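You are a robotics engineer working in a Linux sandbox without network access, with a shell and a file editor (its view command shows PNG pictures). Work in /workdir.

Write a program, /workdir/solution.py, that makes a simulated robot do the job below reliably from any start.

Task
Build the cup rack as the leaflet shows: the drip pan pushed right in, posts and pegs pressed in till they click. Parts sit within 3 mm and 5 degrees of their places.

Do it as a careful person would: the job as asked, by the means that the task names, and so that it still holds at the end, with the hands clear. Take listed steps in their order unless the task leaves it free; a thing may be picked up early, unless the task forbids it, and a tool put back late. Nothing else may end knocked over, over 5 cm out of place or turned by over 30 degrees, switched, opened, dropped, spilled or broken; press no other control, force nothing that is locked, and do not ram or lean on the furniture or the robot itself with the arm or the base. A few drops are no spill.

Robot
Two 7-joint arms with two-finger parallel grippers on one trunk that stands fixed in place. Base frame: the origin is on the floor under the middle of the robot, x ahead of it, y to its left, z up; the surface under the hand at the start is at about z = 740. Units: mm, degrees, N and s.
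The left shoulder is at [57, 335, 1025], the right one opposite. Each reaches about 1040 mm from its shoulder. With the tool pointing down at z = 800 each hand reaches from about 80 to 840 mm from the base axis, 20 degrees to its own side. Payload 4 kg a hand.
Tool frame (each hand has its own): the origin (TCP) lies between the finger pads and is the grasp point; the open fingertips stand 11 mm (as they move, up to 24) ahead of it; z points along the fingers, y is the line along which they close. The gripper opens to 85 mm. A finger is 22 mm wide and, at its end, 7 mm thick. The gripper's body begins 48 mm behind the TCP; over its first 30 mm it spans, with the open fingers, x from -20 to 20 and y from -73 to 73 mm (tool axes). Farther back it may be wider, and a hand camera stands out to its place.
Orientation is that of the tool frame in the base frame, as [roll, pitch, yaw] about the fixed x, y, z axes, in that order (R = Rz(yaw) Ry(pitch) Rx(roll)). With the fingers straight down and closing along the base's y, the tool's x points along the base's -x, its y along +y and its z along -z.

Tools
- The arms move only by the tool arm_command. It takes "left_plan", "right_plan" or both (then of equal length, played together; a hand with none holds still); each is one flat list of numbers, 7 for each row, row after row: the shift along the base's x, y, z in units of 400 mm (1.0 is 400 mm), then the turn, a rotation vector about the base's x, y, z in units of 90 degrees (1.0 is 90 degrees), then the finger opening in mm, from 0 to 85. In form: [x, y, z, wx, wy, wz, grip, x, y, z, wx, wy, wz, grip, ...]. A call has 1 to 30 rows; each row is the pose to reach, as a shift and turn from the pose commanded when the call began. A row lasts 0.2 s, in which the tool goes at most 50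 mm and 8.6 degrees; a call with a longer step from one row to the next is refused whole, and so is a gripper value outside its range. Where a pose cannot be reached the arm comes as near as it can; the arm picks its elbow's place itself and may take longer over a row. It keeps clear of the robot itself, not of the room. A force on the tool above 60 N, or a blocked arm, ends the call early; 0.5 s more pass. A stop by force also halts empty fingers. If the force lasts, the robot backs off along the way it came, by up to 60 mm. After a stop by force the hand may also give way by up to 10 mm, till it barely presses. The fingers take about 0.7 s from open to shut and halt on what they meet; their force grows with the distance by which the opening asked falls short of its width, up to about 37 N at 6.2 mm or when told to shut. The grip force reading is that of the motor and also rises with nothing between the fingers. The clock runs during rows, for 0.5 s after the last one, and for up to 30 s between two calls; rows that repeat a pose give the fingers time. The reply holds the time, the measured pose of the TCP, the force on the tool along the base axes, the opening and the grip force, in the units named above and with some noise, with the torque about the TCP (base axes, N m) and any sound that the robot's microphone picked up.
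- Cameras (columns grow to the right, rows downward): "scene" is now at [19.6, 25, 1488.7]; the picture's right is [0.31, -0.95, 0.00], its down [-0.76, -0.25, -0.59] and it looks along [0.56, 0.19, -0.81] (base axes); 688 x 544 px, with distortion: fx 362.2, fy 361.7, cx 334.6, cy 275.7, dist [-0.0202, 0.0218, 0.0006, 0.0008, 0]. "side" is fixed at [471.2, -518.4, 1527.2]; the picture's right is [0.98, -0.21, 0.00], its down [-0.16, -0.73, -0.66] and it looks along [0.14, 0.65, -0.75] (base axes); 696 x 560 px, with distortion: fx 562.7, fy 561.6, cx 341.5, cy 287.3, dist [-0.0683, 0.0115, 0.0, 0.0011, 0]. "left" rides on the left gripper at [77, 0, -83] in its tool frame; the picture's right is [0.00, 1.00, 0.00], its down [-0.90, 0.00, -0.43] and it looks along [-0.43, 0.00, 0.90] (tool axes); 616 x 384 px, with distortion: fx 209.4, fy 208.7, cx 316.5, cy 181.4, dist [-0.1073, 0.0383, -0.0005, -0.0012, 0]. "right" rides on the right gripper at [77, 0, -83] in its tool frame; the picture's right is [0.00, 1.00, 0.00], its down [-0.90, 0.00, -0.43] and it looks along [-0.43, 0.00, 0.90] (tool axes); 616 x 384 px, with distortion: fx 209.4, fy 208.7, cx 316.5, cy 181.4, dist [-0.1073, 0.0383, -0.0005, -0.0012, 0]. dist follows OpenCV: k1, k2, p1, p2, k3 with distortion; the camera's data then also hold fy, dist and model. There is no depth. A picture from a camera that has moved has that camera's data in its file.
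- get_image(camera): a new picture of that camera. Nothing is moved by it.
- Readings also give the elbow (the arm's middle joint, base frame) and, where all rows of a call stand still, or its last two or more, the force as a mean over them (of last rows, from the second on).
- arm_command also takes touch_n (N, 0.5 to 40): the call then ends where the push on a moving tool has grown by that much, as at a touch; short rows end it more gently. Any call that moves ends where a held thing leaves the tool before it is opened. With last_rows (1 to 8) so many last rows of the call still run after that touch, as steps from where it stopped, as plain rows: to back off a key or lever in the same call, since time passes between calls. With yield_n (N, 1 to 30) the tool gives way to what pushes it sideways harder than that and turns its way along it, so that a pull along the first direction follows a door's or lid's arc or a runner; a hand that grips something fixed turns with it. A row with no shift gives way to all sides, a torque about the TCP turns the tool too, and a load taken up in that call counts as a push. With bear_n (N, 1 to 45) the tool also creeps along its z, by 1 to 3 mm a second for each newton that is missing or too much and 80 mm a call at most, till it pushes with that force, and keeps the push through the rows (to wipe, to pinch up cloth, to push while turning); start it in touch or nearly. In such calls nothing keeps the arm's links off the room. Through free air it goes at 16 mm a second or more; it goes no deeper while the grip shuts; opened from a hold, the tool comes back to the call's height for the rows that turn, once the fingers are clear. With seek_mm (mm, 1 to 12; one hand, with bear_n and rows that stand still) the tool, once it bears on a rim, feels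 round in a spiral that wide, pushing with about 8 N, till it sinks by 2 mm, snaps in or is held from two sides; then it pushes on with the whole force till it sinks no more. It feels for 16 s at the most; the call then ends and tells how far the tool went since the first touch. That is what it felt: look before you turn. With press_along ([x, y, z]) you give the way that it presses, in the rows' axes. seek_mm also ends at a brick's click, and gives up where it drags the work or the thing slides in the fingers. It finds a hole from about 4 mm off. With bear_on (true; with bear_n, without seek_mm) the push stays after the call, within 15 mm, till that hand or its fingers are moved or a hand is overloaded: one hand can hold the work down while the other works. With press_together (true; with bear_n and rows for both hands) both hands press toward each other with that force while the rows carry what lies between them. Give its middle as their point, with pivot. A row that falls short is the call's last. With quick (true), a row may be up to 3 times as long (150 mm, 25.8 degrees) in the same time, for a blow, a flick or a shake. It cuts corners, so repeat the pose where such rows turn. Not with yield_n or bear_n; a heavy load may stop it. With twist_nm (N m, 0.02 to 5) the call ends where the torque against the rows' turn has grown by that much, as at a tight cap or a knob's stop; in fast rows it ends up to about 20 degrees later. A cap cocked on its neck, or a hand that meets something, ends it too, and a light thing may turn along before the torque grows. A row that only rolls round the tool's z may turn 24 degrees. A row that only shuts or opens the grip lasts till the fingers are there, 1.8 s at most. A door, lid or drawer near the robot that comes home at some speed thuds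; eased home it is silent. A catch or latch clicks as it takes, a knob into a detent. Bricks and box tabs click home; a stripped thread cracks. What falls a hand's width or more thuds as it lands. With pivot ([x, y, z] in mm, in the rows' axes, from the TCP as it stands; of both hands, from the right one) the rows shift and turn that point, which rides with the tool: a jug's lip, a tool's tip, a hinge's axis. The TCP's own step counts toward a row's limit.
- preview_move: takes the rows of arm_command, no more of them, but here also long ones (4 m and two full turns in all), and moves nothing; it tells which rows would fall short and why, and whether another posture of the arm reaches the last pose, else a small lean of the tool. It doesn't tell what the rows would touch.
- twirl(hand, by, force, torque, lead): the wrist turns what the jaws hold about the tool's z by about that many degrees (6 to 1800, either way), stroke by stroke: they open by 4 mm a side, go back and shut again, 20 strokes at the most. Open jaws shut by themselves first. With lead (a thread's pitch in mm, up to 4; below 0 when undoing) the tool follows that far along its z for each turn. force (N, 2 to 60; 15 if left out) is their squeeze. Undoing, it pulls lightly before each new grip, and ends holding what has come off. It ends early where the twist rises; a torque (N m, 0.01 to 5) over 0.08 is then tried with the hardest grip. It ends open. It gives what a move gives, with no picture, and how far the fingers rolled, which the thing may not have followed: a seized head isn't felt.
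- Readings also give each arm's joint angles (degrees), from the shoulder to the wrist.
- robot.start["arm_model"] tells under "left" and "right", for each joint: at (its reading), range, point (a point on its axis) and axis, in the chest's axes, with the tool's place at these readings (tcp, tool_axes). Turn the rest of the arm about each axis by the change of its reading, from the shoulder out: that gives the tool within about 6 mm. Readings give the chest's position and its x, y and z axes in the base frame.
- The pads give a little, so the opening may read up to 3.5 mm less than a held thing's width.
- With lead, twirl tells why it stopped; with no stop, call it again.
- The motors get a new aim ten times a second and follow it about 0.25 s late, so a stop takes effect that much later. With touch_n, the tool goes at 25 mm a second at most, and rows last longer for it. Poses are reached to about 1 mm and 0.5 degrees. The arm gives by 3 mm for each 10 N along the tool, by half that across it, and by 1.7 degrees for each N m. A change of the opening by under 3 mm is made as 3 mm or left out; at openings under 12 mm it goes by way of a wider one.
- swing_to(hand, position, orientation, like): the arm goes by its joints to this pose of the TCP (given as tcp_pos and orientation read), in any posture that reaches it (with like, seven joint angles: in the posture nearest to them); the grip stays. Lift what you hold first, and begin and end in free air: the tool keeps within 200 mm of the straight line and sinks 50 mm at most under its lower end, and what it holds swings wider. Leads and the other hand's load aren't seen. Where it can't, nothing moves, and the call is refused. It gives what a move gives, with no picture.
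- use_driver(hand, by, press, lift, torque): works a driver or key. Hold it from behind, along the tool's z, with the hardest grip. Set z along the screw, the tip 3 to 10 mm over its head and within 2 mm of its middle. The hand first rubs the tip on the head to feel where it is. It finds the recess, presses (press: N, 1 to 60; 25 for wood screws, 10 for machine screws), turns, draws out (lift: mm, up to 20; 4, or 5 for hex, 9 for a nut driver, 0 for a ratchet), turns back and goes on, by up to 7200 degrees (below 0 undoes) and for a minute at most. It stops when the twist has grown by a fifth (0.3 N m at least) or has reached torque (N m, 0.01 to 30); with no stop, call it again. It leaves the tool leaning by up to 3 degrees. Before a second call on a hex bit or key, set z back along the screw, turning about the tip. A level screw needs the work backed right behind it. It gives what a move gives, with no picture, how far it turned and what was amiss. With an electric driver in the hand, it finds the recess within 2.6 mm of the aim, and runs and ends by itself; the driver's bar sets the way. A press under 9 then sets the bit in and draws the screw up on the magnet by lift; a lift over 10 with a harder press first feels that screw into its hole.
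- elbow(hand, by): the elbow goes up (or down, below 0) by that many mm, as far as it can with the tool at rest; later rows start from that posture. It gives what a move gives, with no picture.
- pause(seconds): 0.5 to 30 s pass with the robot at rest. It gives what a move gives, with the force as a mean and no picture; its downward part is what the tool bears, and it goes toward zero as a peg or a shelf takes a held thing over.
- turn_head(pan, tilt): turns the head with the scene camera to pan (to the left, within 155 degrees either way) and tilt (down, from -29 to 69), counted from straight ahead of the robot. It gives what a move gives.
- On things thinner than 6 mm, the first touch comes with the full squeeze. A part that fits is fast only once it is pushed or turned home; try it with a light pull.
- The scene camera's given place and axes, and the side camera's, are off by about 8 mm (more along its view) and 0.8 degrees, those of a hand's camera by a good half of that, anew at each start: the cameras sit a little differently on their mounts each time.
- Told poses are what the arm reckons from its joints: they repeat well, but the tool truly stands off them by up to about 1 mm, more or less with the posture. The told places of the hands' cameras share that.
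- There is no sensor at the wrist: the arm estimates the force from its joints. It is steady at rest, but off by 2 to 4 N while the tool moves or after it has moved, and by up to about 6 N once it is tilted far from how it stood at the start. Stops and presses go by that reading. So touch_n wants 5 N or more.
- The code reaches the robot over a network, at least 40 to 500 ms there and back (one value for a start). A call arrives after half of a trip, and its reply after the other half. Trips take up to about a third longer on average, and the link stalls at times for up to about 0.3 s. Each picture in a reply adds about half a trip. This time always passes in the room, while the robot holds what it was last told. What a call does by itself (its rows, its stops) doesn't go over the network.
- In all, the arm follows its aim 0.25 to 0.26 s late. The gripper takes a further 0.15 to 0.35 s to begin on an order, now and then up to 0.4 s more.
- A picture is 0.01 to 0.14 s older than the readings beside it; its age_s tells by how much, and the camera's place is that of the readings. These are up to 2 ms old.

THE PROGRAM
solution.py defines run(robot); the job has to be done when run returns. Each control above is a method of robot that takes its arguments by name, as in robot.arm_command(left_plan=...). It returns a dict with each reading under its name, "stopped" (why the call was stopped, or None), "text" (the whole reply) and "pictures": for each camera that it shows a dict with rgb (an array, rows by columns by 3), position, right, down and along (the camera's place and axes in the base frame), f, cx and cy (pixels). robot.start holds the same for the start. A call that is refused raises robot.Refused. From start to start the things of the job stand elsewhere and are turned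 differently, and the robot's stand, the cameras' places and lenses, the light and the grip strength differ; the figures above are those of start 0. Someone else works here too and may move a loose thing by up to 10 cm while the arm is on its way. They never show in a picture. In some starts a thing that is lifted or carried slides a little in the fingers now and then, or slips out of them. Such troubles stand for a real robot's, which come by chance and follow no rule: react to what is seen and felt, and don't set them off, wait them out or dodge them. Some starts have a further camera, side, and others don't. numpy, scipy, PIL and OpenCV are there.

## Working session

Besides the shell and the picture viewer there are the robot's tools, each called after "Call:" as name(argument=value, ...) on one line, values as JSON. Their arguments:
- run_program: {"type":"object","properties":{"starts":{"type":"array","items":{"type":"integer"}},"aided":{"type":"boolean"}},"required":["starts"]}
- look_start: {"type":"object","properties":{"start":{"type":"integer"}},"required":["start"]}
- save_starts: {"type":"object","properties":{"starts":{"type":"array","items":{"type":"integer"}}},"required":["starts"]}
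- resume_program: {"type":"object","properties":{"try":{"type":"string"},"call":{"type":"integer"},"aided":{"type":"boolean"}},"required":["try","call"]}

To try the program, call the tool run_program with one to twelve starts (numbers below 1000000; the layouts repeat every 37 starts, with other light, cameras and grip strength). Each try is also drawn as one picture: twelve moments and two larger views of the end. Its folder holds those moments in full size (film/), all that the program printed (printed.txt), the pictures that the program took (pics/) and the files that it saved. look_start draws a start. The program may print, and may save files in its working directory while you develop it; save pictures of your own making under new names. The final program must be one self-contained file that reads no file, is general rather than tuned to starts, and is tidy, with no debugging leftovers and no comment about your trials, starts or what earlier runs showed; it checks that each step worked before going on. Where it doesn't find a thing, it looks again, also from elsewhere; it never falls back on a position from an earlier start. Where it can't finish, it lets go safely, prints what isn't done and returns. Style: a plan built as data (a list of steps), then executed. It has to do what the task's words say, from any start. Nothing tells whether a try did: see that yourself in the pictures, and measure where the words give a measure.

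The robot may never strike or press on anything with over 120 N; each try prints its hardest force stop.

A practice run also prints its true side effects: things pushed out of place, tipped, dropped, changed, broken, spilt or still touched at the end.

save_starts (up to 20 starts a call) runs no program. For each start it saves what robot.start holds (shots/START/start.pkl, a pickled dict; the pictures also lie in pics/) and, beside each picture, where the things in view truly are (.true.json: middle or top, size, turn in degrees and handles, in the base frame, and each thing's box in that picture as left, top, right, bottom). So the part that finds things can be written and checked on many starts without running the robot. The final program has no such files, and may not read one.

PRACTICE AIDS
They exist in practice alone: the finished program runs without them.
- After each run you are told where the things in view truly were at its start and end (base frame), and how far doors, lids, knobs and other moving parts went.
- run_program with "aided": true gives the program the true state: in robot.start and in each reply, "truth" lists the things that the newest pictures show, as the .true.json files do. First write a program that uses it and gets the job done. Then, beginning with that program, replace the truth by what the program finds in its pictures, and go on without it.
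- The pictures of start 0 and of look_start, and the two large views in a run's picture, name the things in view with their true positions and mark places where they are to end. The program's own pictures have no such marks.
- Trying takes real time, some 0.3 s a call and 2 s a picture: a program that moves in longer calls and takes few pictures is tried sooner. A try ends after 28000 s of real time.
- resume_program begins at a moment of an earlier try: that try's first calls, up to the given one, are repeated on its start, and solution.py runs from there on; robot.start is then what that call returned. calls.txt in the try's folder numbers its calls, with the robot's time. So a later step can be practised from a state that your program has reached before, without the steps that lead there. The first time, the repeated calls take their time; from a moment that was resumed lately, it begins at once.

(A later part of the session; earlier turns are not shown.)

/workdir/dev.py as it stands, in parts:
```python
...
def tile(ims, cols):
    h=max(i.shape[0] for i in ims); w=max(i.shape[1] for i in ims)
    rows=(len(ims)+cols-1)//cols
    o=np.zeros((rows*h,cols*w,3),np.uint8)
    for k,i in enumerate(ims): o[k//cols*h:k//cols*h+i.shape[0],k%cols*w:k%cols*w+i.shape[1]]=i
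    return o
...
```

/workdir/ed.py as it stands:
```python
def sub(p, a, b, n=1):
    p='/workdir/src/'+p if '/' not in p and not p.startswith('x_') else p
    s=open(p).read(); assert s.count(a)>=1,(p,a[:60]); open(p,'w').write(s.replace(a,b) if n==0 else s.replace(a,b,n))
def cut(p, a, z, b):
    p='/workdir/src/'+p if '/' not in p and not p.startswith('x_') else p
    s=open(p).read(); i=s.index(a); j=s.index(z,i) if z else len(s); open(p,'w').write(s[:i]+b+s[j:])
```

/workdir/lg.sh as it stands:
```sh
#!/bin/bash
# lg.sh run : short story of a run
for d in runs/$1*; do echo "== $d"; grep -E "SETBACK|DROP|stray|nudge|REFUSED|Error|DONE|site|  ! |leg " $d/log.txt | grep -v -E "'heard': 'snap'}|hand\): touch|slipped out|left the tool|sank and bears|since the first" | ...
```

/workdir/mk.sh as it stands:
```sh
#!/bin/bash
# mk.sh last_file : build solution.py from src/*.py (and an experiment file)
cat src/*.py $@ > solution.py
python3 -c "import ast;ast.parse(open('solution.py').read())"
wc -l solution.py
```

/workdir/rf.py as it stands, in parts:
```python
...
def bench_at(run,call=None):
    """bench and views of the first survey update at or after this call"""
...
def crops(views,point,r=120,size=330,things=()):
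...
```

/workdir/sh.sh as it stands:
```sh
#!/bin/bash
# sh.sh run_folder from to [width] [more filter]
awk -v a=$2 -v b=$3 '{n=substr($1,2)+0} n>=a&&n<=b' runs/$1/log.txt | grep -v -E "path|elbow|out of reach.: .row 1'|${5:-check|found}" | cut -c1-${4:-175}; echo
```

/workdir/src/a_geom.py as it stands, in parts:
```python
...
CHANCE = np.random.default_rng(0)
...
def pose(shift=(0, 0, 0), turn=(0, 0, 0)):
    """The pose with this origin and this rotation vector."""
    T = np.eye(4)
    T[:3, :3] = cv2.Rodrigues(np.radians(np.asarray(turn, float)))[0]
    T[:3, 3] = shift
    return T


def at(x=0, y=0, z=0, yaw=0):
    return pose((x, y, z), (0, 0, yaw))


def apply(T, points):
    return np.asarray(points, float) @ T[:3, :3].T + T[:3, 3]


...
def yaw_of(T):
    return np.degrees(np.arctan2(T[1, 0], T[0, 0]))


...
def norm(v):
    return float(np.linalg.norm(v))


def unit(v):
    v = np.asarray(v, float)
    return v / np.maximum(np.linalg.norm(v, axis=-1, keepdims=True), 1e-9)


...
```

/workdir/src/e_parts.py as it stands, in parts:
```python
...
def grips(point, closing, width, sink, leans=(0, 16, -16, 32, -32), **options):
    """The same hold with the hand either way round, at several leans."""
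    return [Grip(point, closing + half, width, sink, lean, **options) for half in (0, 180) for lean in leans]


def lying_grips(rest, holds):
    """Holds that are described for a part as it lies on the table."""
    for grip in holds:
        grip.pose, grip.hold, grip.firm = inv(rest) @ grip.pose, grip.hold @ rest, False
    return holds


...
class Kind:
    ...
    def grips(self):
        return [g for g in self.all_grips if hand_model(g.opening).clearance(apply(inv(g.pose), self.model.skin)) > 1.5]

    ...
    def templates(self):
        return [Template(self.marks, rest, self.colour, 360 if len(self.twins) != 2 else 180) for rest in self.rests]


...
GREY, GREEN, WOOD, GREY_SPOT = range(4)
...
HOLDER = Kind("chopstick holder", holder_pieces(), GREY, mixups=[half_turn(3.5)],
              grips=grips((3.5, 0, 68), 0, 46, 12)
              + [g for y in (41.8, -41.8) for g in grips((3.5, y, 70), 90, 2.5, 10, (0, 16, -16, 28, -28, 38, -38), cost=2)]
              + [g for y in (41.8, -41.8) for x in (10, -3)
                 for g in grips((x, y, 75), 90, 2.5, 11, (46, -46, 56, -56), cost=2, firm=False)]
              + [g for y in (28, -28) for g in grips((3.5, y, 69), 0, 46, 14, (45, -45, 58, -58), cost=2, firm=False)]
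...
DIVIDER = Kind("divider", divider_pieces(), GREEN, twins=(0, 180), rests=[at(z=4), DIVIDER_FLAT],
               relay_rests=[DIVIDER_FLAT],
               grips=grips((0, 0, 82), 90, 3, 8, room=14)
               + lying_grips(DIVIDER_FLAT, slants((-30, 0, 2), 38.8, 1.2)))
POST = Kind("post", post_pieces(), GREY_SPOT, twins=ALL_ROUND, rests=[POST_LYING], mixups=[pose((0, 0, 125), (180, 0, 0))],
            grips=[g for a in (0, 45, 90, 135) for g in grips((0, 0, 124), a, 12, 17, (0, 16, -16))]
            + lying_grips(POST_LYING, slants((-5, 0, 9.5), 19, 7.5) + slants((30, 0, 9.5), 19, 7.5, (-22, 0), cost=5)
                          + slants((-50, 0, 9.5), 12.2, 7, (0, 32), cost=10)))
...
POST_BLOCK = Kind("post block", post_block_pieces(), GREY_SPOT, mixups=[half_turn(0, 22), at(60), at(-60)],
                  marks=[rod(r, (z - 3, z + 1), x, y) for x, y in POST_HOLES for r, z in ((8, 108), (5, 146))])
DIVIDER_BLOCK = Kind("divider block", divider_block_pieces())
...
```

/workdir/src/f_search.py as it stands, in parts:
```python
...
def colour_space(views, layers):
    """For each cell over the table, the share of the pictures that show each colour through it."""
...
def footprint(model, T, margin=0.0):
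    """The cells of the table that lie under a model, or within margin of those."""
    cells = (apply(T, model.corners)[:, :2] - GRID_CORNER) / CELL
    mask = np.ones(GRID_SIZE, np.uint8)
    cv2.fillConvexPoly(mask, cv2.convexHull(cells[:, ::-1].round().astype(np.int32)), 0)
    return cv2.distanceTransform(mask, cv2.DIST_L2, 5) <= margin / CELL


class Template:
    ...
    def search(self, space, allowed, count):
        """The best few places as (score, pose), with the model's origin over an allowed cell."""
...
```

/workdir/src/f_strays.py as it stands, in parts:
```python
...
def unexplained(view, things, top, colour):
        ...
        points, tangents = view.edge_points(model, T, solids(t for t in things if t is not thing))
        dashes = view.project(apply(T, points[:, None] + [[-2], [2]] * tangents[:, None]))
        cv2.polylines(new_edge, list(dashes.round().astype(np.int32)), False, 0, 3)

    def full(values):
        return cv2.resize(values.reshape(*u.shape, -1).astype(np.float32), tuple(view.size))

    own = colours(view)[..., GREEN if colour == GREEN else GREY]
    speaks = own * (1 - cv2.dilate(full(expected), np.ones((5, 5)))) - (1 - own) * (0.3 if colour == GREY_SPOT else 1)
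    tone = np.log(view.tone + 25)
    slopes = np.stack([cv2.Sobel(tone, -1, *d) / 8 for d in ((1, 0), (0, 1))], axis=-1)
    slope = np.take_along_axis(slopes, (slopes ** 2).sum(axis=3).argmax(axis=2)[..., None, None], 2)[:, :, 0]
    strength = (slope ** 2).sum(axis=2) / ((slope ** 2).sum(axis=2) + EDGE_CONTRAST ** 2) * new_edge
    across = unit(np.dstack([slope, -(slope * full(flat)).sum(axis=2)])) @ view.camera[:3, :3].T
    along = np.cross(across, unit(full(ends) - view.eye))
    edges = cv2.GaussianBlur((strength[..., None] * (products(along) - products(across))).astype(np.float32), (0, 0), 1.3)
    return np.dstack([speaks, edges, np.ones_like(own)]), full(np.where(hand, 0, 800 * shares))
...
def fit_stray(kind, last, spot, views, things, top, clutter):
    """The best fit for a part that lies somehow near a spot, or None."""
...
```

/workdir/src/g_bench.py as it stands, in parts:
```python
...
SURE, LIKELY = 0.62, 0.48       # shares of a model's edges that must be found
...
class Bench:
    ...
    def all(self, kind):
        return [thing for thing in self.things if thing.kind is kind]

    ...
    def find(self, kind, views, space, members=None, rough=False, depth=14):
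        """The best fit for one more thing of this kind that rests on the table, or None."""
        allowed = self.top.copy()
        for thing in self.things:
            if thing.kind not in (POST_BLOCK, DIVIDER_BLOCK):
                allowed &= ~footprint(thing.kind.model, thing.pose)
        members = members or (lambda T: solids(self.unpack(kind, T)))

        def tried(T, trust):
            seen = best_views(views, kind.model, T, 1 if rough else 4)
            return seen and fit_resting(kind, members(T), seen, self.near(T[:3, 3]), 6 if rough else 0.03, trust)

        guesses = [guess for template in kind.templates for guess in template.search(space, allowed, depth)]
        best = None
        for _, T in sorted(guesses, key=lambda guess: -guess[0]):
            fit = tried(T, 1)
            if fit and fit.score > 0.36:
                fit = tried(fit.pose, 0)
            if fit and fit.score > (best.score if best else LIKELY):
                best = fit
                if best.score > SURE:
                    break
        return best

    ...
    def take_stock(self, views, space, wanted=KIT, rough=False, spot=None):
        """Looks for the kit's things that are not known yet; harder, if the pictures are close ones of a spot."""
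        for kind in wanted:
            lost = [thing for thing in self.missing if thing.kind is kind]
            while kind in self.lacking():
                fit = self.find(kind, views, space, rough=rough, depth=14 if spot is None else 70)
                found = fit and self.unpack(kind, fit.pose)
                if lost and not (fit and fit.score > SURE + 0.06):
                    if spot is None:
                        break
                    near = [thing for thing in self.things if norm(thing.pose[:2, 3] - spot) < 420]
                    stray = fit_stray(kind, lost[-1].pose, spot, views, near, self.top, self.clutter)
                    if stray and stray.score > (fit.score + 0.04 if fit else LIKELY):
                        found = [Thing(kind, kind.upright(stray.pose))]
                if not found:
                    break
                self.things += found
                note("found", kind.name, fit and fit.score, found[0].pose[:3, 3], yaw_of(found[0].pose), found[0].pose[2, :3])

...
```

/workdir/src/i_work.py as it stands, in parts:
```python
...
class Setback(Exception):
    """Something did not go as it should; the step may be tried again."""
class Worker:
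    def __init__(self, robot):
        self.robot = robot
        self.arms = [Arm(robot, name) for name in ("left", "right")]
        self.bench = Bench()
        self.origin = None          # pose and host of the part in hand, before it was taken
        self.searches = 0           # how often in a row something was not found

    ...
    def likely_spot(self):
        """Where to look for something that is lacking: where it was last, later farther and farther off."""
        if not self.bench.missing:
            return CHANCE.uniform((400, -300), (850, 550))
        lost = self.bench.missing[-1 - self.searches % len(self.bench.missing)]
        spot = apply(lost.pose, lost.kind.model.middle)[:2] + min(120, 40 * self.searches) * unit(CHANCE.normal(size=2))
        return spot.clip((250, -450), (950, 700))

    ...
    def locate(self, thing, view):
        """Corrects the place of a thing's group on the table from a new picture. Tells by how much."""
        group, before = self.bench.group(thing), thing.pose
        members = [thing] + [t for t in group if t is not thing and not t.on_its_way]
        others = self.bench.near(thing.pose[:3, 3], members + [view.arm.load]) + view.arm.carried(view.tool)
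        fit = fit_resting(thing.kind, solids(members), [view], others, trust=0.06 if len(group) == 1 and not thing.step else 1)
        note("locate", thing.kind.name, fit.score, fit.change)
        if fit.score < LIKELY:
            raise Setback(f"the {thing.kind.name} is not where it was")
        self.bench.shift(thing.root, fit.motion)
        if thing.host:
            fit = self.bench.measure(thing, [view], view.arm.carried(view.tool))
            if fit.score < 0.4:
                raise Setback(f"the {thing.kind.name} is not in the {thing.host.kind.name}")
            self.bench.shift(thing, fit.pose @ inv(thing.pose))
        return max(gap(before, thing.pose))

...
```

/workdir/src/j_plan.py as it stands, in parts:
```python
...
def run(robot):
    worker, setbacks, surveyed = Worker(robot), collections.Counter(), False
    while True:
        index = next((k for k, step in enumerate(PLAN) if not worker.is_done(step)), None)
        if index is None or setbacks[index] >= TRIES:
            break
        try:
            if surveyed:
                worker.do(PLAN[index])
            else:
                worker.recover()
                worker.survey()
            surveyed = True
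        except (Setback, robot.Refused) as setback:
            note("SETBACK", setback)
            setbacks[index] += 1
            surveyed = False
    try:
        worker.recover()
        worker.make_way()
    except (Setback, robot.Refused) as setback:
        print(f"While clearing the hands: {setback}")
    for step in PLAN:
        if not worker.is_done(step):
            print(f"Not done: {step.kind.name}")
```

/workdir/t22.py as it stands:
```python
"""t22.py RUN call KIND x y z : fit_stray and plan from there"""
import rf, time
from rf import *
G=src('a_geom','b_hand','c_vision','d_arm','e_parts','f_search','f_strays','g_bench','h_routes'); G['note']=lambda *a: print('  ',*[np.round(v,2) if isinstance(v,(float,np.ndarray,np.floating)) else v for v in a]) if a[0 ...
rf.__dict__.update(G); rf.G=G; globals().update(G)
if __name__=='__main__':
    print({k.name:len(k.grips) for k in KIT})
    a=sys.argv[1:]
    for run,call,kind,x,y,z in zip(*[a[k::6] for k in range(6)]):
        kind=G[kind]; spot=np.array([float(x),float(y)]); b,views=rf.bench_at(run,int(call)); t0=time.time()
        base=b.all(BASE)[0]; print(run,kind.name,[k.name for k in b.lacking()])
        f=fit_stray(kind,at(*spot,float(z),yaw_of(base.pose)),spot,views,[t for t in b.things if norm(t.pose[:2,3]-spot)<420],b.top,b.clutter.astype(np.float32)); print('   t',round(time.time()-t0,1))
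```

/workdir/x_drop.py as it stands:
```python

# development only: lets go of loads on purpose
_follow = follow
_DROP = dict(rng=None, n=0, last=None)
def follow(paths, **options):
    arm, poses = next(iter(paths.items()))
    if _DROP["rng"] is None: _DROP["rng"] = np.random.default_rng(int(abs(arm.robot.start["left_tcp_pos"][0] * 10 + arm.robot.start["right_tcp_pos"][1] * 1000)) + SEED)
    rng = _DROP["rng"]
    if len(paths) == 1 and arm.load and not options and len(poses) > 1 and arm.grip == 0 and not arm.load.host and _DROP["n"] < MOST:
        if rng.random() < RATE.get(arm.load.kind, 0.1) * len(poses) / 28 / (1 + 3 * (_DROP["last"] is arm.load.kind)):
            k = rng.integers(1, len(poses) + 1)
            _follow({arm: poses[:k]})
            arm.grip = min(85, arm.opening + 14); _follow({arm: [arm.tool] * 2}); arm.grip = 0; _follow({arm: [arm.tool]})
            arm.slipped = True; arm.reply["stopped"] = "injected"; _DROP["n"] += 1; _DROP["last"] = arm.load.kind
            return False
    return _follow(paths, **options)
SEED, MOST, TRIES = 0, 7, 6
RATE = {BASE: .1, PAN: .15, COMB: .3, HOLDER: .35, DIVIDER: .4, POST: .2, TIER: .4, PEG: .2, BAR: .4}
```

Call:
run_program(starts=[14,18,4,9], aided=true)

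```text
start 14: the program ran to its end; ended at 1268 s after 618 calls; force stops 0; side effects: none; picture: runs/018_start14/film.png
truly, at the start (base frame, mm): cup rack base middle [714.0, 255.0, 768.0], turned -97.0 degrees; drip pan middle [790.0, -93.0, 755.0], turned 1.0 degrees; saucer comb middle [848.0, 587.0, 763.0], turned 2.0 degrees; chopstick holder middle [744.0, -218.0, 780.0], turned -92.0 degrees; divider middle [600.0, 82.0, 789.0], turned -89.0 degrees; upper tier middle [591.0, 555.0, 752.0], turned -34.0 degrees; carrying bar middle [466.0, 269.0, 757.0], turned -65.0 degrees; carrying bar middle [727.0, 37.0, 757.0], turned 85.0 degrees; rack post middle [611.0, -63.0, 816.0], turned 58.0 degrees; rack post middle [580.0, -114.0, 816.0], turned 58.0 degrees; rack post middle [548.0, -165.0, 816.0], turned 58.0 degrees; rack post middle [517.0, -216.0, 816.0], turned 58.0 degrees; cup peg middle [525.0, 0.0, 748.0], turned 58.0 degrees; cup peg middle [493.0, -102.0, 748.0], turned 169.0 degrees; cup peg middle [465.0, -138.0, 748.0], turned 157.0 degrees; post block middle [545.0, -128.0, 752.0], turned -122.0 degrees
truly, at the end (base frame, mm): cup rack base middle [339.0, 138.0, 768.0], turned 89.0 degrees; drip pan middle [354.0, 138.0, 759.0], turned 89.0 degrees; saucer comb middle [339.0, 137.0, 791.0], turned 89.0 degrees; chopstick holder middle [340.0, 257.0, 785.0], turned 89.0 degrees; divider middle [340.0, 261.0, 794.0], turned -91.0 degrees; upper tier middle [338.0, 138.0, 893.0], turned -91.0 degrees; carrying bar middle [340.0, 246.0, 922.0], turned -90.0 degrees; carrying bar middle [338.0, 30.0, 922.0], turned 89.0 degrees; rack post middle [395.0, 29.0, 848.0], turned -91.0 degrees; rack post middle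 [398.0, 245.0, 848.0], turned -91.0 degrees; rack post middle [279.0, 30.0, 848.0], turned -91.0 degrees; rack post middle [282.0, 246.0, 848.0], turned 89.0 degrees; cup peg middle [339.0, 198.0, 919.0], turned -123.0 degrees; cup peg middle [338.0, 78.0, 919.0], turned 100.0 degrees; cup peg middle [338.0, 138.0, 919.0], turned 74.0 degrees; sealing ring middle [594.0, -445.0, 754.0], turned 90.0 degrees

start 18: the program ran to its end; ended at 836 s after 384 calls; force stops 0; side effects: none; picture: runs/018_start18/film.png
truly, at the start (base frame, mm): cup rack base middle [576.0, 133.0, 768.0], turned -3.0 degrees; drip pan middle [700.0, -228.0, 755.0], turned -91.0 degrees; saucer comb middle [815.0, 460.0, 763.0], turned 82.0 degrees; chopstick holder middle [931.0, -209.0, 780.0], turned 27.0 degrees; divider middle [543.0, -95.0, 789.0], turned -91.0 degrees; upper tier middle [561.0, 421.0, 752.0], turned 36.0 degrees; carrying bar middle [746.0, 229.0, 757.0], turned -179.0 degrees; carrying bar middle [486.0, 0.0, 757.0], turned -63.0 degrees; rack post middle [586.0, -183.0, 816.0], turned 91.0 degrees; rack post middle [586.0, -243.0, 816.0], turned 91.0 degrees; rack post middle [587.0, -303.0, 816.0], turned 91.0 degrees; rack post middle [587.0, -363.0, 816.0], turned 91.0 degrees; cup peg middle [458.0, -123.0, 748.0], turned -103.0 degrees; cup peg middle [450.0, -211.0, 748.0], turned 152.0 degrees; cup peg middle [455.0, -326.0, 748.0], turned 170.0 degrees; slotted block middle [543.0, -95.0, 752.0], turned -91.0 degrees
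truly, at the end (base frame, mm): cup rack base middle [318.0, 178.0, 768.0], turned 90.0 degrees; drip pan middle [334.0, 178.0, 759.0], turned 90.0 degrees; saucer comb middle [319.0, 178.0, 791.0], turned -90.0 degrees; chopstick holder middle [319.0, 298.0, 785.0], turned 90.0 degrees; divider middle [507.0, 102.0, 759.0], turned -29.0 degrees; upper tier middle [561.0, 421.0, 752.0], turned 36.0 degrees; carrying bar middle [746.0, 229.0, 757.0], turned -179.0 degrees; carrying bar middle [486.0, 0.0, 757.0], turned -63.0 degrees; rack post middle [586.0, -183.0, 816.0], turned 91.0 degrees; rack post middle [586.0, -243.0, 816.0], turned 91.0 degrees; rack post middle [587.0, -303.0, 816.0], turned 91.0 degrees; rack post middle [587.0, -363.0, 816.0], turned 91.0 degrees; cup peg middle [458.0, -123.0, 748.0], turned -103.0 degrees; cup peg middle [450.0, -211.0, 748.0], turned 152.0 degrees; cup peg middle [455.0, -326.0, 748.0], turned 170.0 degrees; sealing ring middle [544.0, -595.0, 754.0], turned 90.0 degrees
Not done: divider
Not done: post
Not done: post
Not done: post
Not done: post
Not done: upper tier
Not done: peg
Not done: peg
Not done: peg
Not done: carrying bar
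Not done: carrying bar

start 4: the program ran to its end; ended at 768 s after 365 calls; force stops 0; side effects: none; picture: runs/018_start4/film.png
truly, at the start (base frame, mm): cup rack base middle [699.0, 129.0, 768.0], turned -92.0 degrees; drip pan middle [782.0, -171.0, 755.0], turned -89.0 degrees; saucer comb middle [867.0, 525.0, 763.0], turned -119.0 degrees; chopstick holder middle [841.0, -312.0, 780.0], turned -83.0 degrees; divider middle [575.0, 40.0, 789.0], turned -93.0 degrees; upper tier middle [643.0, 445.0, 752.0], turned 91.0 degrees; carrying bar middle [485.0, 311.0, 757.0], turned -34.0 degrees; carrying bar middle [521.0, 143.0, 757.0], turned -114.0 degrees; rack post middle [641.0, -100.0, 816.0], turned 90.0 degrees; rack post middle [641.0, -160.0, 816.0], turned 90.0 degrees; rack post middle [641.0, -220.0, 816.0], turned 90.0 degrees; rack post middle [641.0, -280.0, 816.0], turned 90.0 degrees; cup peg middle [505.0, -153.0, 748.0], turned 118.0 degrees; cup peg middle [555.0, -266.0, 748.0], turned -157.0 degrees; cup peg middle [539.0, -331.0, 748.0], turned -67.0 degrees; post block middle [619.0, -190.0, 752.0], turned -90.0 degrees
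truly, at the end (base frame, mm): cup rack base middle [463.0, -79.0, 768.0], turned -130.0 degrees; drip pan middle [452.0, -69.0, 759.0], turned -130.0 degrees; saucer comb middle [464.0, -80.0, 791.0], turned 50.0 degrees; chopstick holder middle [386.0, -171.0, 785.0], turned -130.0 degrees; divider middle [384.0, -174.0, 794.0], turned -130.0 degrees; upper tier middle [643.0, 445.0, 752.0], turned 91.0 degrees; carrying bar middle [485.0, 311.0, 757.0], turned -34.0 degrees; carrying bar middle [521.0, 143.0, 757.0], turned -114.0 degrees; rack post middle [439.0, -199.0, 848.0], turned 50.0 degrees; rack post middle [577.0, -33.0, 848.0], turned 50.0 degrees; rack post middle [350.0, -125.0, 848.0], turned 50.0 degrees; rack post middle [636.0, 25.0, 812.0], turned 45.0 degrees; cup peg middle [349.0, 160.0, 748.0], turned -106.0 degrees; cup peg middle [555.0, -266.0, 748.0], turned -157.0 degrees; cup peg middle [539.0, -331.0, 748.0], turned -67.0 degrees; sealing ring middle [594.0, -545.0, 754.0], turned 90.0 degrees
Not done: post
Not done: upper tier
Not done: peg
Not done: peg
Not done: peg
Not done: carrying bar
Not done: carrying bar

start 9: the program ran to its end; ended at 1051 s after 570 calls; force stops 0; side effects: none; picture: runs/018_start9/film.png
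truly, at the start (base frame, mm): cup rack base middle [594.0, 253.0, 768.0], turned -2.0 degrees; drip pan middle [724.0, -65.0, 755.0], turned -90.0 degrees; saucer comb middle [838.0, 529.0, 763.0], turned -103.0 degrees; chopstick holder middle [813.0, -198.0, 780.0], turned -94.0 degrees; divider middle [453.0, 128.0, 789.0], turned -117.0 degrees; upper tier middle [522.0, 518.0, 752.0], turned -72.0 degrees; carrying bar middle [763.0, 332.0, 757.0], turned 179.0 degrees; carrying bar middle [744.0, 156.0, 757.0], turned -179.0 degrees; rack post middle [607.0, 2.0, 816.0], turned 91.0 degrees; rack post middle [608.0, -58.0, 816.0], turned 91.0 degrees; rack post middle [610.0, -118.0, 816.0], turned 91.0 degrees; rack post middle [611.0, -178.0, 816.0], turned 91.0 degrees; cup peg middle [506.0, -57.0, 748.0], turned 153.0 degrees; cup peg middle [467.0, -127.0, 748.0], turned 172.0 degrees; cup peg middle [555.0, -216.0, 748.0], turned -138.0 degrees; post block middle [587.0, -89.0, 752.0], turned -89.0 degrees
truly, at the end (base frame, mm): cup rack base middle [362.0, -14.0, 768.0], turned 0.0 degrees; drip pan middle [363.0, -30.0, 759.0], turned 0.0 degrees; saucer comb middle [361.0, -15.0, 791.0], turned 0.0 degrees; chopstick holder middle [481.0, -12.0, 785.0], turned 0.0 degrees; divider middle [485.0, -13.0, 794.0], turned 180.0 degrees; upper tier middle [362.0, -15.0, 893.0], turned -180.0 degrees; carrying bar middle [254.0, -15.0, 922.0], turned 0.0 degrees; carrying bar middle [470.0, -15.0, 922.0], turned -180.0 degrees; rack post middle [254.0, 43.0, 848.0], turned -179.0 degrees; rack post middle [254.0, -73.0, 848.0], turned -180.0 degrees; rack post middle [470.0, 44.0, 848.0], turned 180.0 degrees; rack post middle [470.0, -72.0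, 848.0], turned 180.0 degrees; cup peg middle [422.0, -15.0, 919.0], turned 60.0 degrees; cup peg middle [362.0, -15.0, 919.0], turned -12.0 degrees; cup peg middle [302.0, -15.0, 919.0], turned -11.0 degrees; sealing ring middle [544.0, -445.0, 754.0], turned 90.0 degrees
```

```bash
cd /workdir; sed -i 's/SETBACK|DROP|REFUSED/SETBACK|DROP|stray|nudge|REFUSED/' lg.sh; ./lg.sh 018
```

```text
== runs/018_start14

  #21 site 60 [340 140] 90 | base ..drip ..sauc .
  #127 DROP chopstick holder [489 216 751] [743 -217 740] | .
  #171 X chopstick holder is not where it was | .chop .divi .post .post .post .post .uppe ...peg .
  #374 nudge [442 -181 767] [466 -139 767] | 
  #379 X peg had to be shoved clear | ..peg .
  #440 nudge [524 -49 771] [486 -79 771] | 
  #446 X peg had to be shoved clear | .
  #468 nudge [513 -71 767] [480 -108 767] | 
  #476 X peg had to be shoved clear | .
  #498 nudge [486 -103 767] [456 -141 767] | 
  #506 X peg had to be shoved clear | ...peg .carr .carr 
== runs/018_start18

  #36 site 25 [320 180] 90 | base ..drip .sauc 
  #100 X no chopstick holder is to be seen | ^^..chop .
  #248 DROP divider [558 72 751] [542 -94 744] | 
  #289 stray divider 0 1 [507 101 760] [-1 0 0] | .
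  #289 X no way divider | .^.^.^.^
== runs/018_start4

  #21 site 33 [460 -80] -130 | base .drip .sauc .chop .divi .post .post .post .
  #194 DROP post [633 25 781] [640 -280 744] | 
  #228 stray post 0 0 [636 25 812] [0 0 1] | 
  #228 X no post is to be seen | 
  #266 stray post None None None None | 
  #266 X no post is to be seen | 
  #296 stray post None None None None | 
  #296 X no post is to be seen | 
  #334 stray post 0 0 [800 2 791] [0 0 -0] | 
  #334 X no post is to be seen | 
  #363 stray post 0 0 [636 25 812] [-0 -0 1] | 
  #363 X no post is to be seen | 
== runs/018_start9

  #21 site 69 [360 -20] 0 | base .
  #77 DROP drip pan [637 173 796] [723 -64 740] | .drip .
  #136 X base is not where it was | 
  #139 ! None {'heard': 'thud'} | 
  #140 DROP saucer comb [329 140 856] [839 528 740] | .sauc .chop .divi .post .post .post .post .uppe ..peg ...peg ..
  #416 DROP peg [560 100 755] [332 130 749] | ...peg .
  #505 DROP carrying bar [714 143 761] [746 154 740] | .carr .carr 
```

```bash
cd /workdir && grep -E "look round|found chop|stray" runs/018_start18/log.txt | cut -c1-130; grep -E "look round|stray" runs/018_start4/log.txt | cut -c1-130; ./sh.sh 018_start14 165 172 140; ./sh.sh 018_start9 128 141 140; python3 - <<'E'
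from t22 import *
ims=[]
b,views=rf.bench_at('018_start18',289); d=b.all(DIVIDER)[0]; print(d.pose.round(2))
ims+=crops(views,np.array([507,102,760.]),90,300,[(DIVIDER.model,d.pose)])[:4]
b,views=rf.bench_at('018_start4',228)
ims+=crops(views,np.array([636,25,812.]),110,300,[(POST.model,at(636,25,740))])[:4]
cv2.imwrite('v/a.png',tile(ims,4))
E
```

```text
#21 26s look round [686.6 -70.7] ['chopstick holder']
#123 263s look round [407.4 391.3] ['chopstick holder']
#161 348s look round [673.0 320.1] ['chopstick holder']
#199 438s look round [820.8 393.5] ['chopstick holder']
#201 450s found chopstick holder 0.68 [931.4 -208.1 740.0] 27.30 [0.0 0.0 1.0]
#273 600s look round [559.3 72.1] ['divider']
#289 652s stray divider 0.79 1.69 [507.5 101.6 760.2] [-1.0 0.0 0.0]
#219 385s look round [633.8 26.2] ['post']
#228 421s stray post 0.39 0.21 [636.5 25.1 812.4] [0.0 0.0 1.0]
#252 470s look round [659.5 -4.5] ['post']
#266 517s stray post None None None None
#288 558s look round [710.2 50.2] ['post']
#296 584s stray post None None None None
#319 626s look round [638.8 -93.7] ['post']
#334 679s stray post 0.43 0.35 [800.6 2.4 791.8] [0.7 0.2 -0.6]
#355 715s look round [752.5 44.0] ['post']
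#363 749s stray post 0.45 0.24 [636.5 25.0 812.1] [-0.0 -0.0 1.0]
#166 337s travel right [423.8 37.4 850.7] (1.07 0.36) [43.2 48.9 -22.3 76.0 33.4 74.2 37.0]
#167 337s   measure post 0.80 0 [0.2 -0.2 0.0 -0.0 0.1 0.0]
#167 337s   measure post 0.72 0 [0.4 -0.1 0.0 0.0 0.2 0.0]
#167 337s   measure post 0.75 0 [0.5 -0.1 0.0 0.1 0.0 0.0]
#167 337s   measure post 0.73 0 [0.5 0.1 0.0 0.1 -0.0 0.0]
#167 337s   measure divider 0.81 0 [-0.2 0.1 -0.0 -0.0 -0.1 0.0]
#167 337s leg chopstick holder 1.65 left [3.5 -3.4 80.0] 16.00 0
#168 346s travel right [440.0 -620.0 1040.0] (1.15 0.36) [-44.9 24.6 -11.6 76.9 4.9 79.2 123.1]
#170 352s travel left [501.4 200.3 877.7] (0.94 0.24) [15.2 39.6 -13.7 85.7 19.9 69.8 28.8]
#171 352s locate chopstick holder 0.19 [-2.5 -0.4 -0.0 0.0 -0.0 2.6]
#171 352s SETBACK the chopstick holder is not where it was
#172 357s travel left [380.0 230.0 1010.0] (0.73 0.17) [-17.2 9.2 -39.2 105.7 6.1 67.3 156.1]

#128 241s locate saucer comb 0.83 [1.8 0.5 0.0 -0.0 0.0 0.0]
#130 244s lower [0.1 -0.2 0.1] [-0.1 -0.4 -1.0]
#131 246s grip 4.00 [-0.2 -0.4 -0.9] 36.10
#133 247s hold saucer comb 0.77 0 0.77 [-0.1 0.2 -0.5] [0.1 0.1 -0.0] 4.00
#133 247s       true-est [-1.0 0.4 -0.7] tilt 0/0.2 yaw -0.1
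#133 247s vantage 593.53 593.53
#135 256s travel left [362.2 -26.2 869.8] (1.02 0.15) [50.6 53.3 -19.3 67.6 27.4 92.4 16.9]
#136 256s hold saucer comb 0.71 0 0.71 [0.0 0.1 0.0] [-0.0 0.0 -0.1] 4.00
#136 256s       true-est [1.1 -2.2 -0.3] tilt 0/0.2 yaw -0.0
#136 256s locate base 0.42 [-1.2 -0.7 0.0 -0.0 -0.0 -0.1]
#136 256s SETBACK the base is not where it was
#137 256s hold saucer comb 0.72 0 0.72 [0.0 0.0 -0.0] [-0.0 0.0 -0.0] 4.00
#137 256s       true-est [1.0 -2.5 -0.3] tilt 0/0.3 yaw -0.1
#139 261s   ! None {'heard': 'thud'}
#140 262s travel left [380.3 272.0 799.9] (179.16 0.37) [39.3 34.2 -20.3 101.0 27.4 77.7 17.3]
#140 262s DROP saucer comb [329.4 140.4 856.5] [839.1 528.3 740.0]

[[ 0.0000e+00  5.0000e-01 -8.7000e-01  5.4649e+02]
 [ 0.0000e+00  8.7000e-01  5.0000e-01  7.9200e+01]
 [ 1.0000e+00 -0.0000e+00  0.0000e+00  7.6016e+02]
 [ 0.0000e+00  0.0000e+00  0.0000e+00  1.0000e+00]]
```

View /workdir/v/a.png

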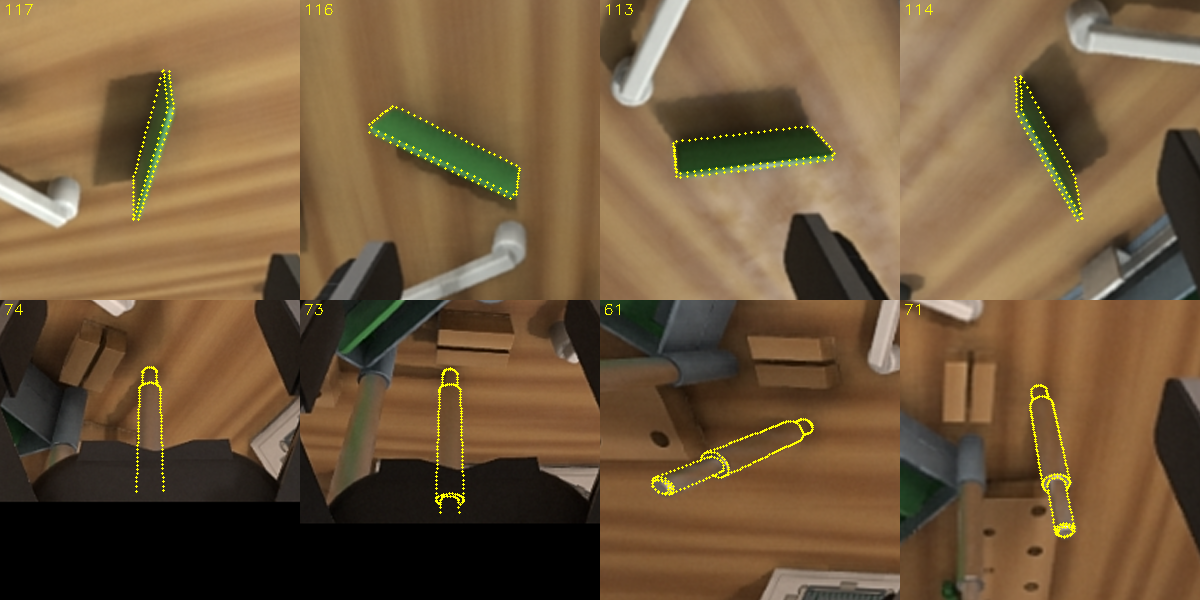

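```bash
cd /workdir && python3 rf.py 018_start9 136 018_start14 171 400 && cat > t25.py <<'E'
from t22 import *
for call in (21,123,161,199):
    b,views=rf.bench_at('018_start18',call); sp=colour_space(views,36); allowed=b.top.copy()
    for t in b.things:
        if t.kind not in (POST_BLOCK,DIVIDER_BLOCK,HOLDER): allowed&=~footprint(t.kind.model,t.pose)
    gs=HOLDER.templates[0].search(sp,allowed,400)
    print(call,len(gs),[(k,round(s,2),T[:2,3].round().tolist(),round(yaw_of(T))) for k,(s,T) in enumerate(gs) if norm(T[:2,3]-[931,-208])<22][:5], [(round(s,2),T[:2,3].round().tolist()) for s,T in gs[:50:10]])
E
python3 t25.py
```

```text
21 400 [(89, 0.23, [920.0, -204.0], 29), (174, 0.21, [912.0, -216.0], 146), (271, 0.19, [924.0, -204.0], -175), (273, 0.19, [912.0, -212.0], -117)] [(0.39, [648.0, -676.0]), (0.28, [740.0, -476.0]), (0.28, [624.0, -668.0]), (0.26, [664.0, 52.0]), (0.26, [716.0, -456.0])]
123 400 [(77, 0.23, [924.0, -204.0], 29), (196, 0.19, [924.0, -204.0], -175), (207, 0.19, [912.0, -212.0], -117)] [(0.39, [648.0, -676.0]), (0.28, [744.0, -644.0]), (0.27, [820.0, 260.0]), (0.26, [720.0, -460.0]), (0.25, [656.0, -664.0])]
161 400 [(77, 0.23, [920.0, -204.0], 29), (126, 0.21, [912.0, -216.0], 146), (173, 0.2, [912.0, -212.0], -117), (195, 0.19, [912.0, -216.0], -165)] [(0.39, [648.0, -676.0]), (0.28, [760.0, -620.0]), (0.28, [724.0, -552.0]), (0.26, [824.0, 272.0]), (0.25, [656.0, -664.0])]
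199 400 [(69, 0.23, [924.0, -204.0], 29), (126, 0.21, [912.0, -216.0], 146), (190, 0.19, [912.0, -212.0], -117), (191, 0.19, [924.0, -204.0], -175)] [(0.39, [648.0, -676.0]), (0.28, [760.0, -616.0]), (0.28, [820.0, 260.0]), (0.26, [744.0, -528.0]), (0.25, [768.0, -440.0])]
```

View /workdir/v/a.png

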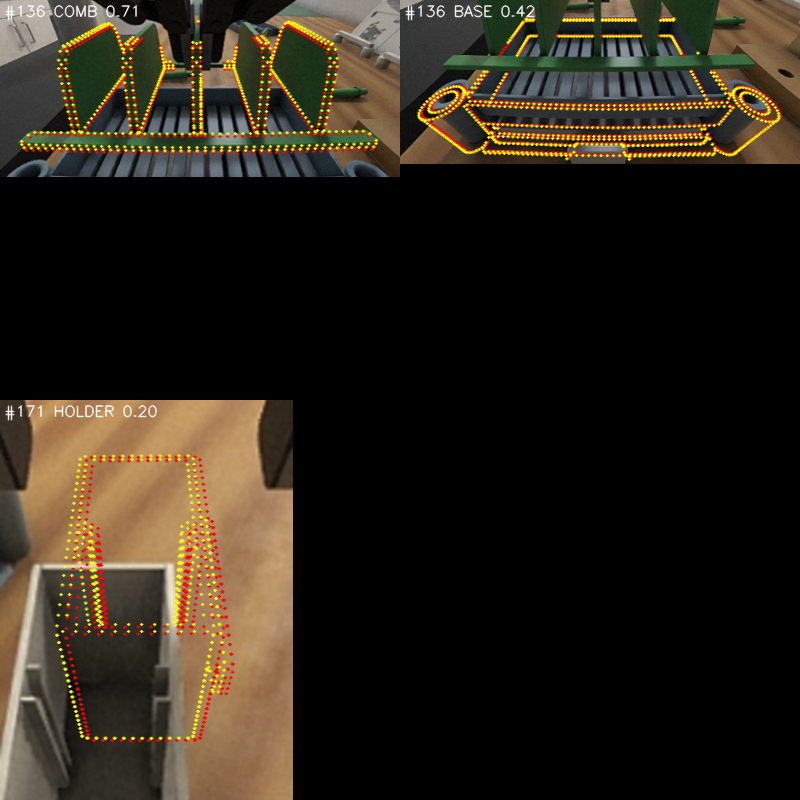

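```bash
cd /workdir && python3 - <<'E'
from ed import *
sub('f_strays.py','(0.3 if colour == GREY_SPOT else 1)','(0.08 if colour == GREY_SPOT else 1)')
sub('g_bench.py','depth=14 if spot is None else 70)','depth=14 if spot is None else 30 if lost else 250)')
sub('g_bench.py','''            if fit and fit.score > (best.score if best else LIKELY):''','''            if fit and fit.score > (best.score if best else LIKELY + 0.08 * (rank > 30)):''')
sub('g_bench.py','for _, T in sorted(guesses, key=lambda guess: -guess[0]):','for rank, (_, T) in enumerate(sorted(guesses, key=lambda guess: -guess[0])):')
sub('e_parts.py','''               grips=grips((0, 0, 82), 90, 3, 8, room=14)
''','''               grips=grips((0, 0, 82), 90, 3, 8, room=14)
               + [g for x in (11, -11) for g in grips((x, 0, 83), 90, 3, 12, (48, -48, 62, -62), cost=3)]
               + [g for yaw in (0, 180) for g in lying_grips(pose(turn=(0, -90, 0)) @ at(z=-45, yaw=yaw),
                                                             grips((0, 0, 12), 90, 3, 8, (0, 25, -25), cost=5))]
''')
sub('i_work.py','''        if fit.score < LIKELY:
            raise Setback(f"the {thing.kind.name} is not where it was")''','''        if fit.score < max(0.3, LIKELY - 0.06 * self.setbacks):
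            raise Setback(f"the {thing.kind.name} is not where it was")''')
sub('i_work.py','''        self.searches = 0 ''','''        self.setbacks = 0           # at the present step
        self.searches = 0 ''')
sub('j_plan.py','''        try:
            if surveyed:''','''        worker.setbacks = setbacks[index]
        try:
            if surveyed:''')
E
cat > t26.py <<'E'
from t22 import *
for call,spot in ((228,(633.8,26.2)),(266,(659.5,-4.5)),(296,(710,50)),(334,(638.8,-93.7)),(363,(752,44))):
    b,views=rf.bench_at('018_start4',call); spot=np.array(spot,float)
    fit_stray(POST,at(633,25,781),spot,views,[t for t in b.things if norm(t.pose[:2,3]-spot)<420],b.top,b.clutter.astype(np.float32))
E
python3 t26.py; python3 t22.py 013_start36 296 POST 621 12 780 013_start0 402 POST 449 154 920 013_start0 402 POST 700 0 780 | grep stray
```

```text
   stray post 0.68 0.32 [636.51  25.08 812.4 ] [-0. -0.  1.]
   stray post 0.59 0.31 [636.07  25.71 812.77] [-0. -0.  1.]
   stray post None None None None
   stray post 0.58 0.3 [636.31  25.43 812.41] [-0.  0.  1.]
   stray post 0.31 0.25 [642.75  21.65 812.93] [ 0.09 -0.05  0.99]
   stray post 0.61 0.92 [694.11  29.01 761.53] [-0.44 -0.88 -0.2 ]
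   stray post 0.22 0.23 [412.08 151.66 921.72] [-0.48  0.83 -0.27]
   stray post 0.34 0.59 [806.81  67.51 804.62] [ 0.43 -0.09 -0.9 ]
```

```bash
cd /workdir && python3 - <<'E'
from ed import *
sub('i_work.py','''        spot = apply(lost.pose, lost.kind.model.middle)[:2] + min(120, 40 * self.searches) * unit(CHANCE.normal(size=2))
        return spot.clip((250, -450), (950, 700))''','''        astray = min(130, 45 * self.searches) * CHANCE.uniform(-1, 1, 2)
        return np.clip(apply(lost.pose, lost.kind.model.middle)[:2] + astray, (250, -450), (950, 700))''')
E
sed -i 's/^SEED, MOST, TRIES = .*/SEED, MOST, TRIES = 0, 9, 6/; s/^RATE = .*/RATE = {BASE: .1, PAN: .1, COMB: .3, HOLDER: .5, DIVIDER: .8, POST: .35, TIER: .6, PEG: .3, BAR: .9}/' x_drop.py && ./mk.sh x_dev.py x_drop.py
```

```text
2254 solution.py
```

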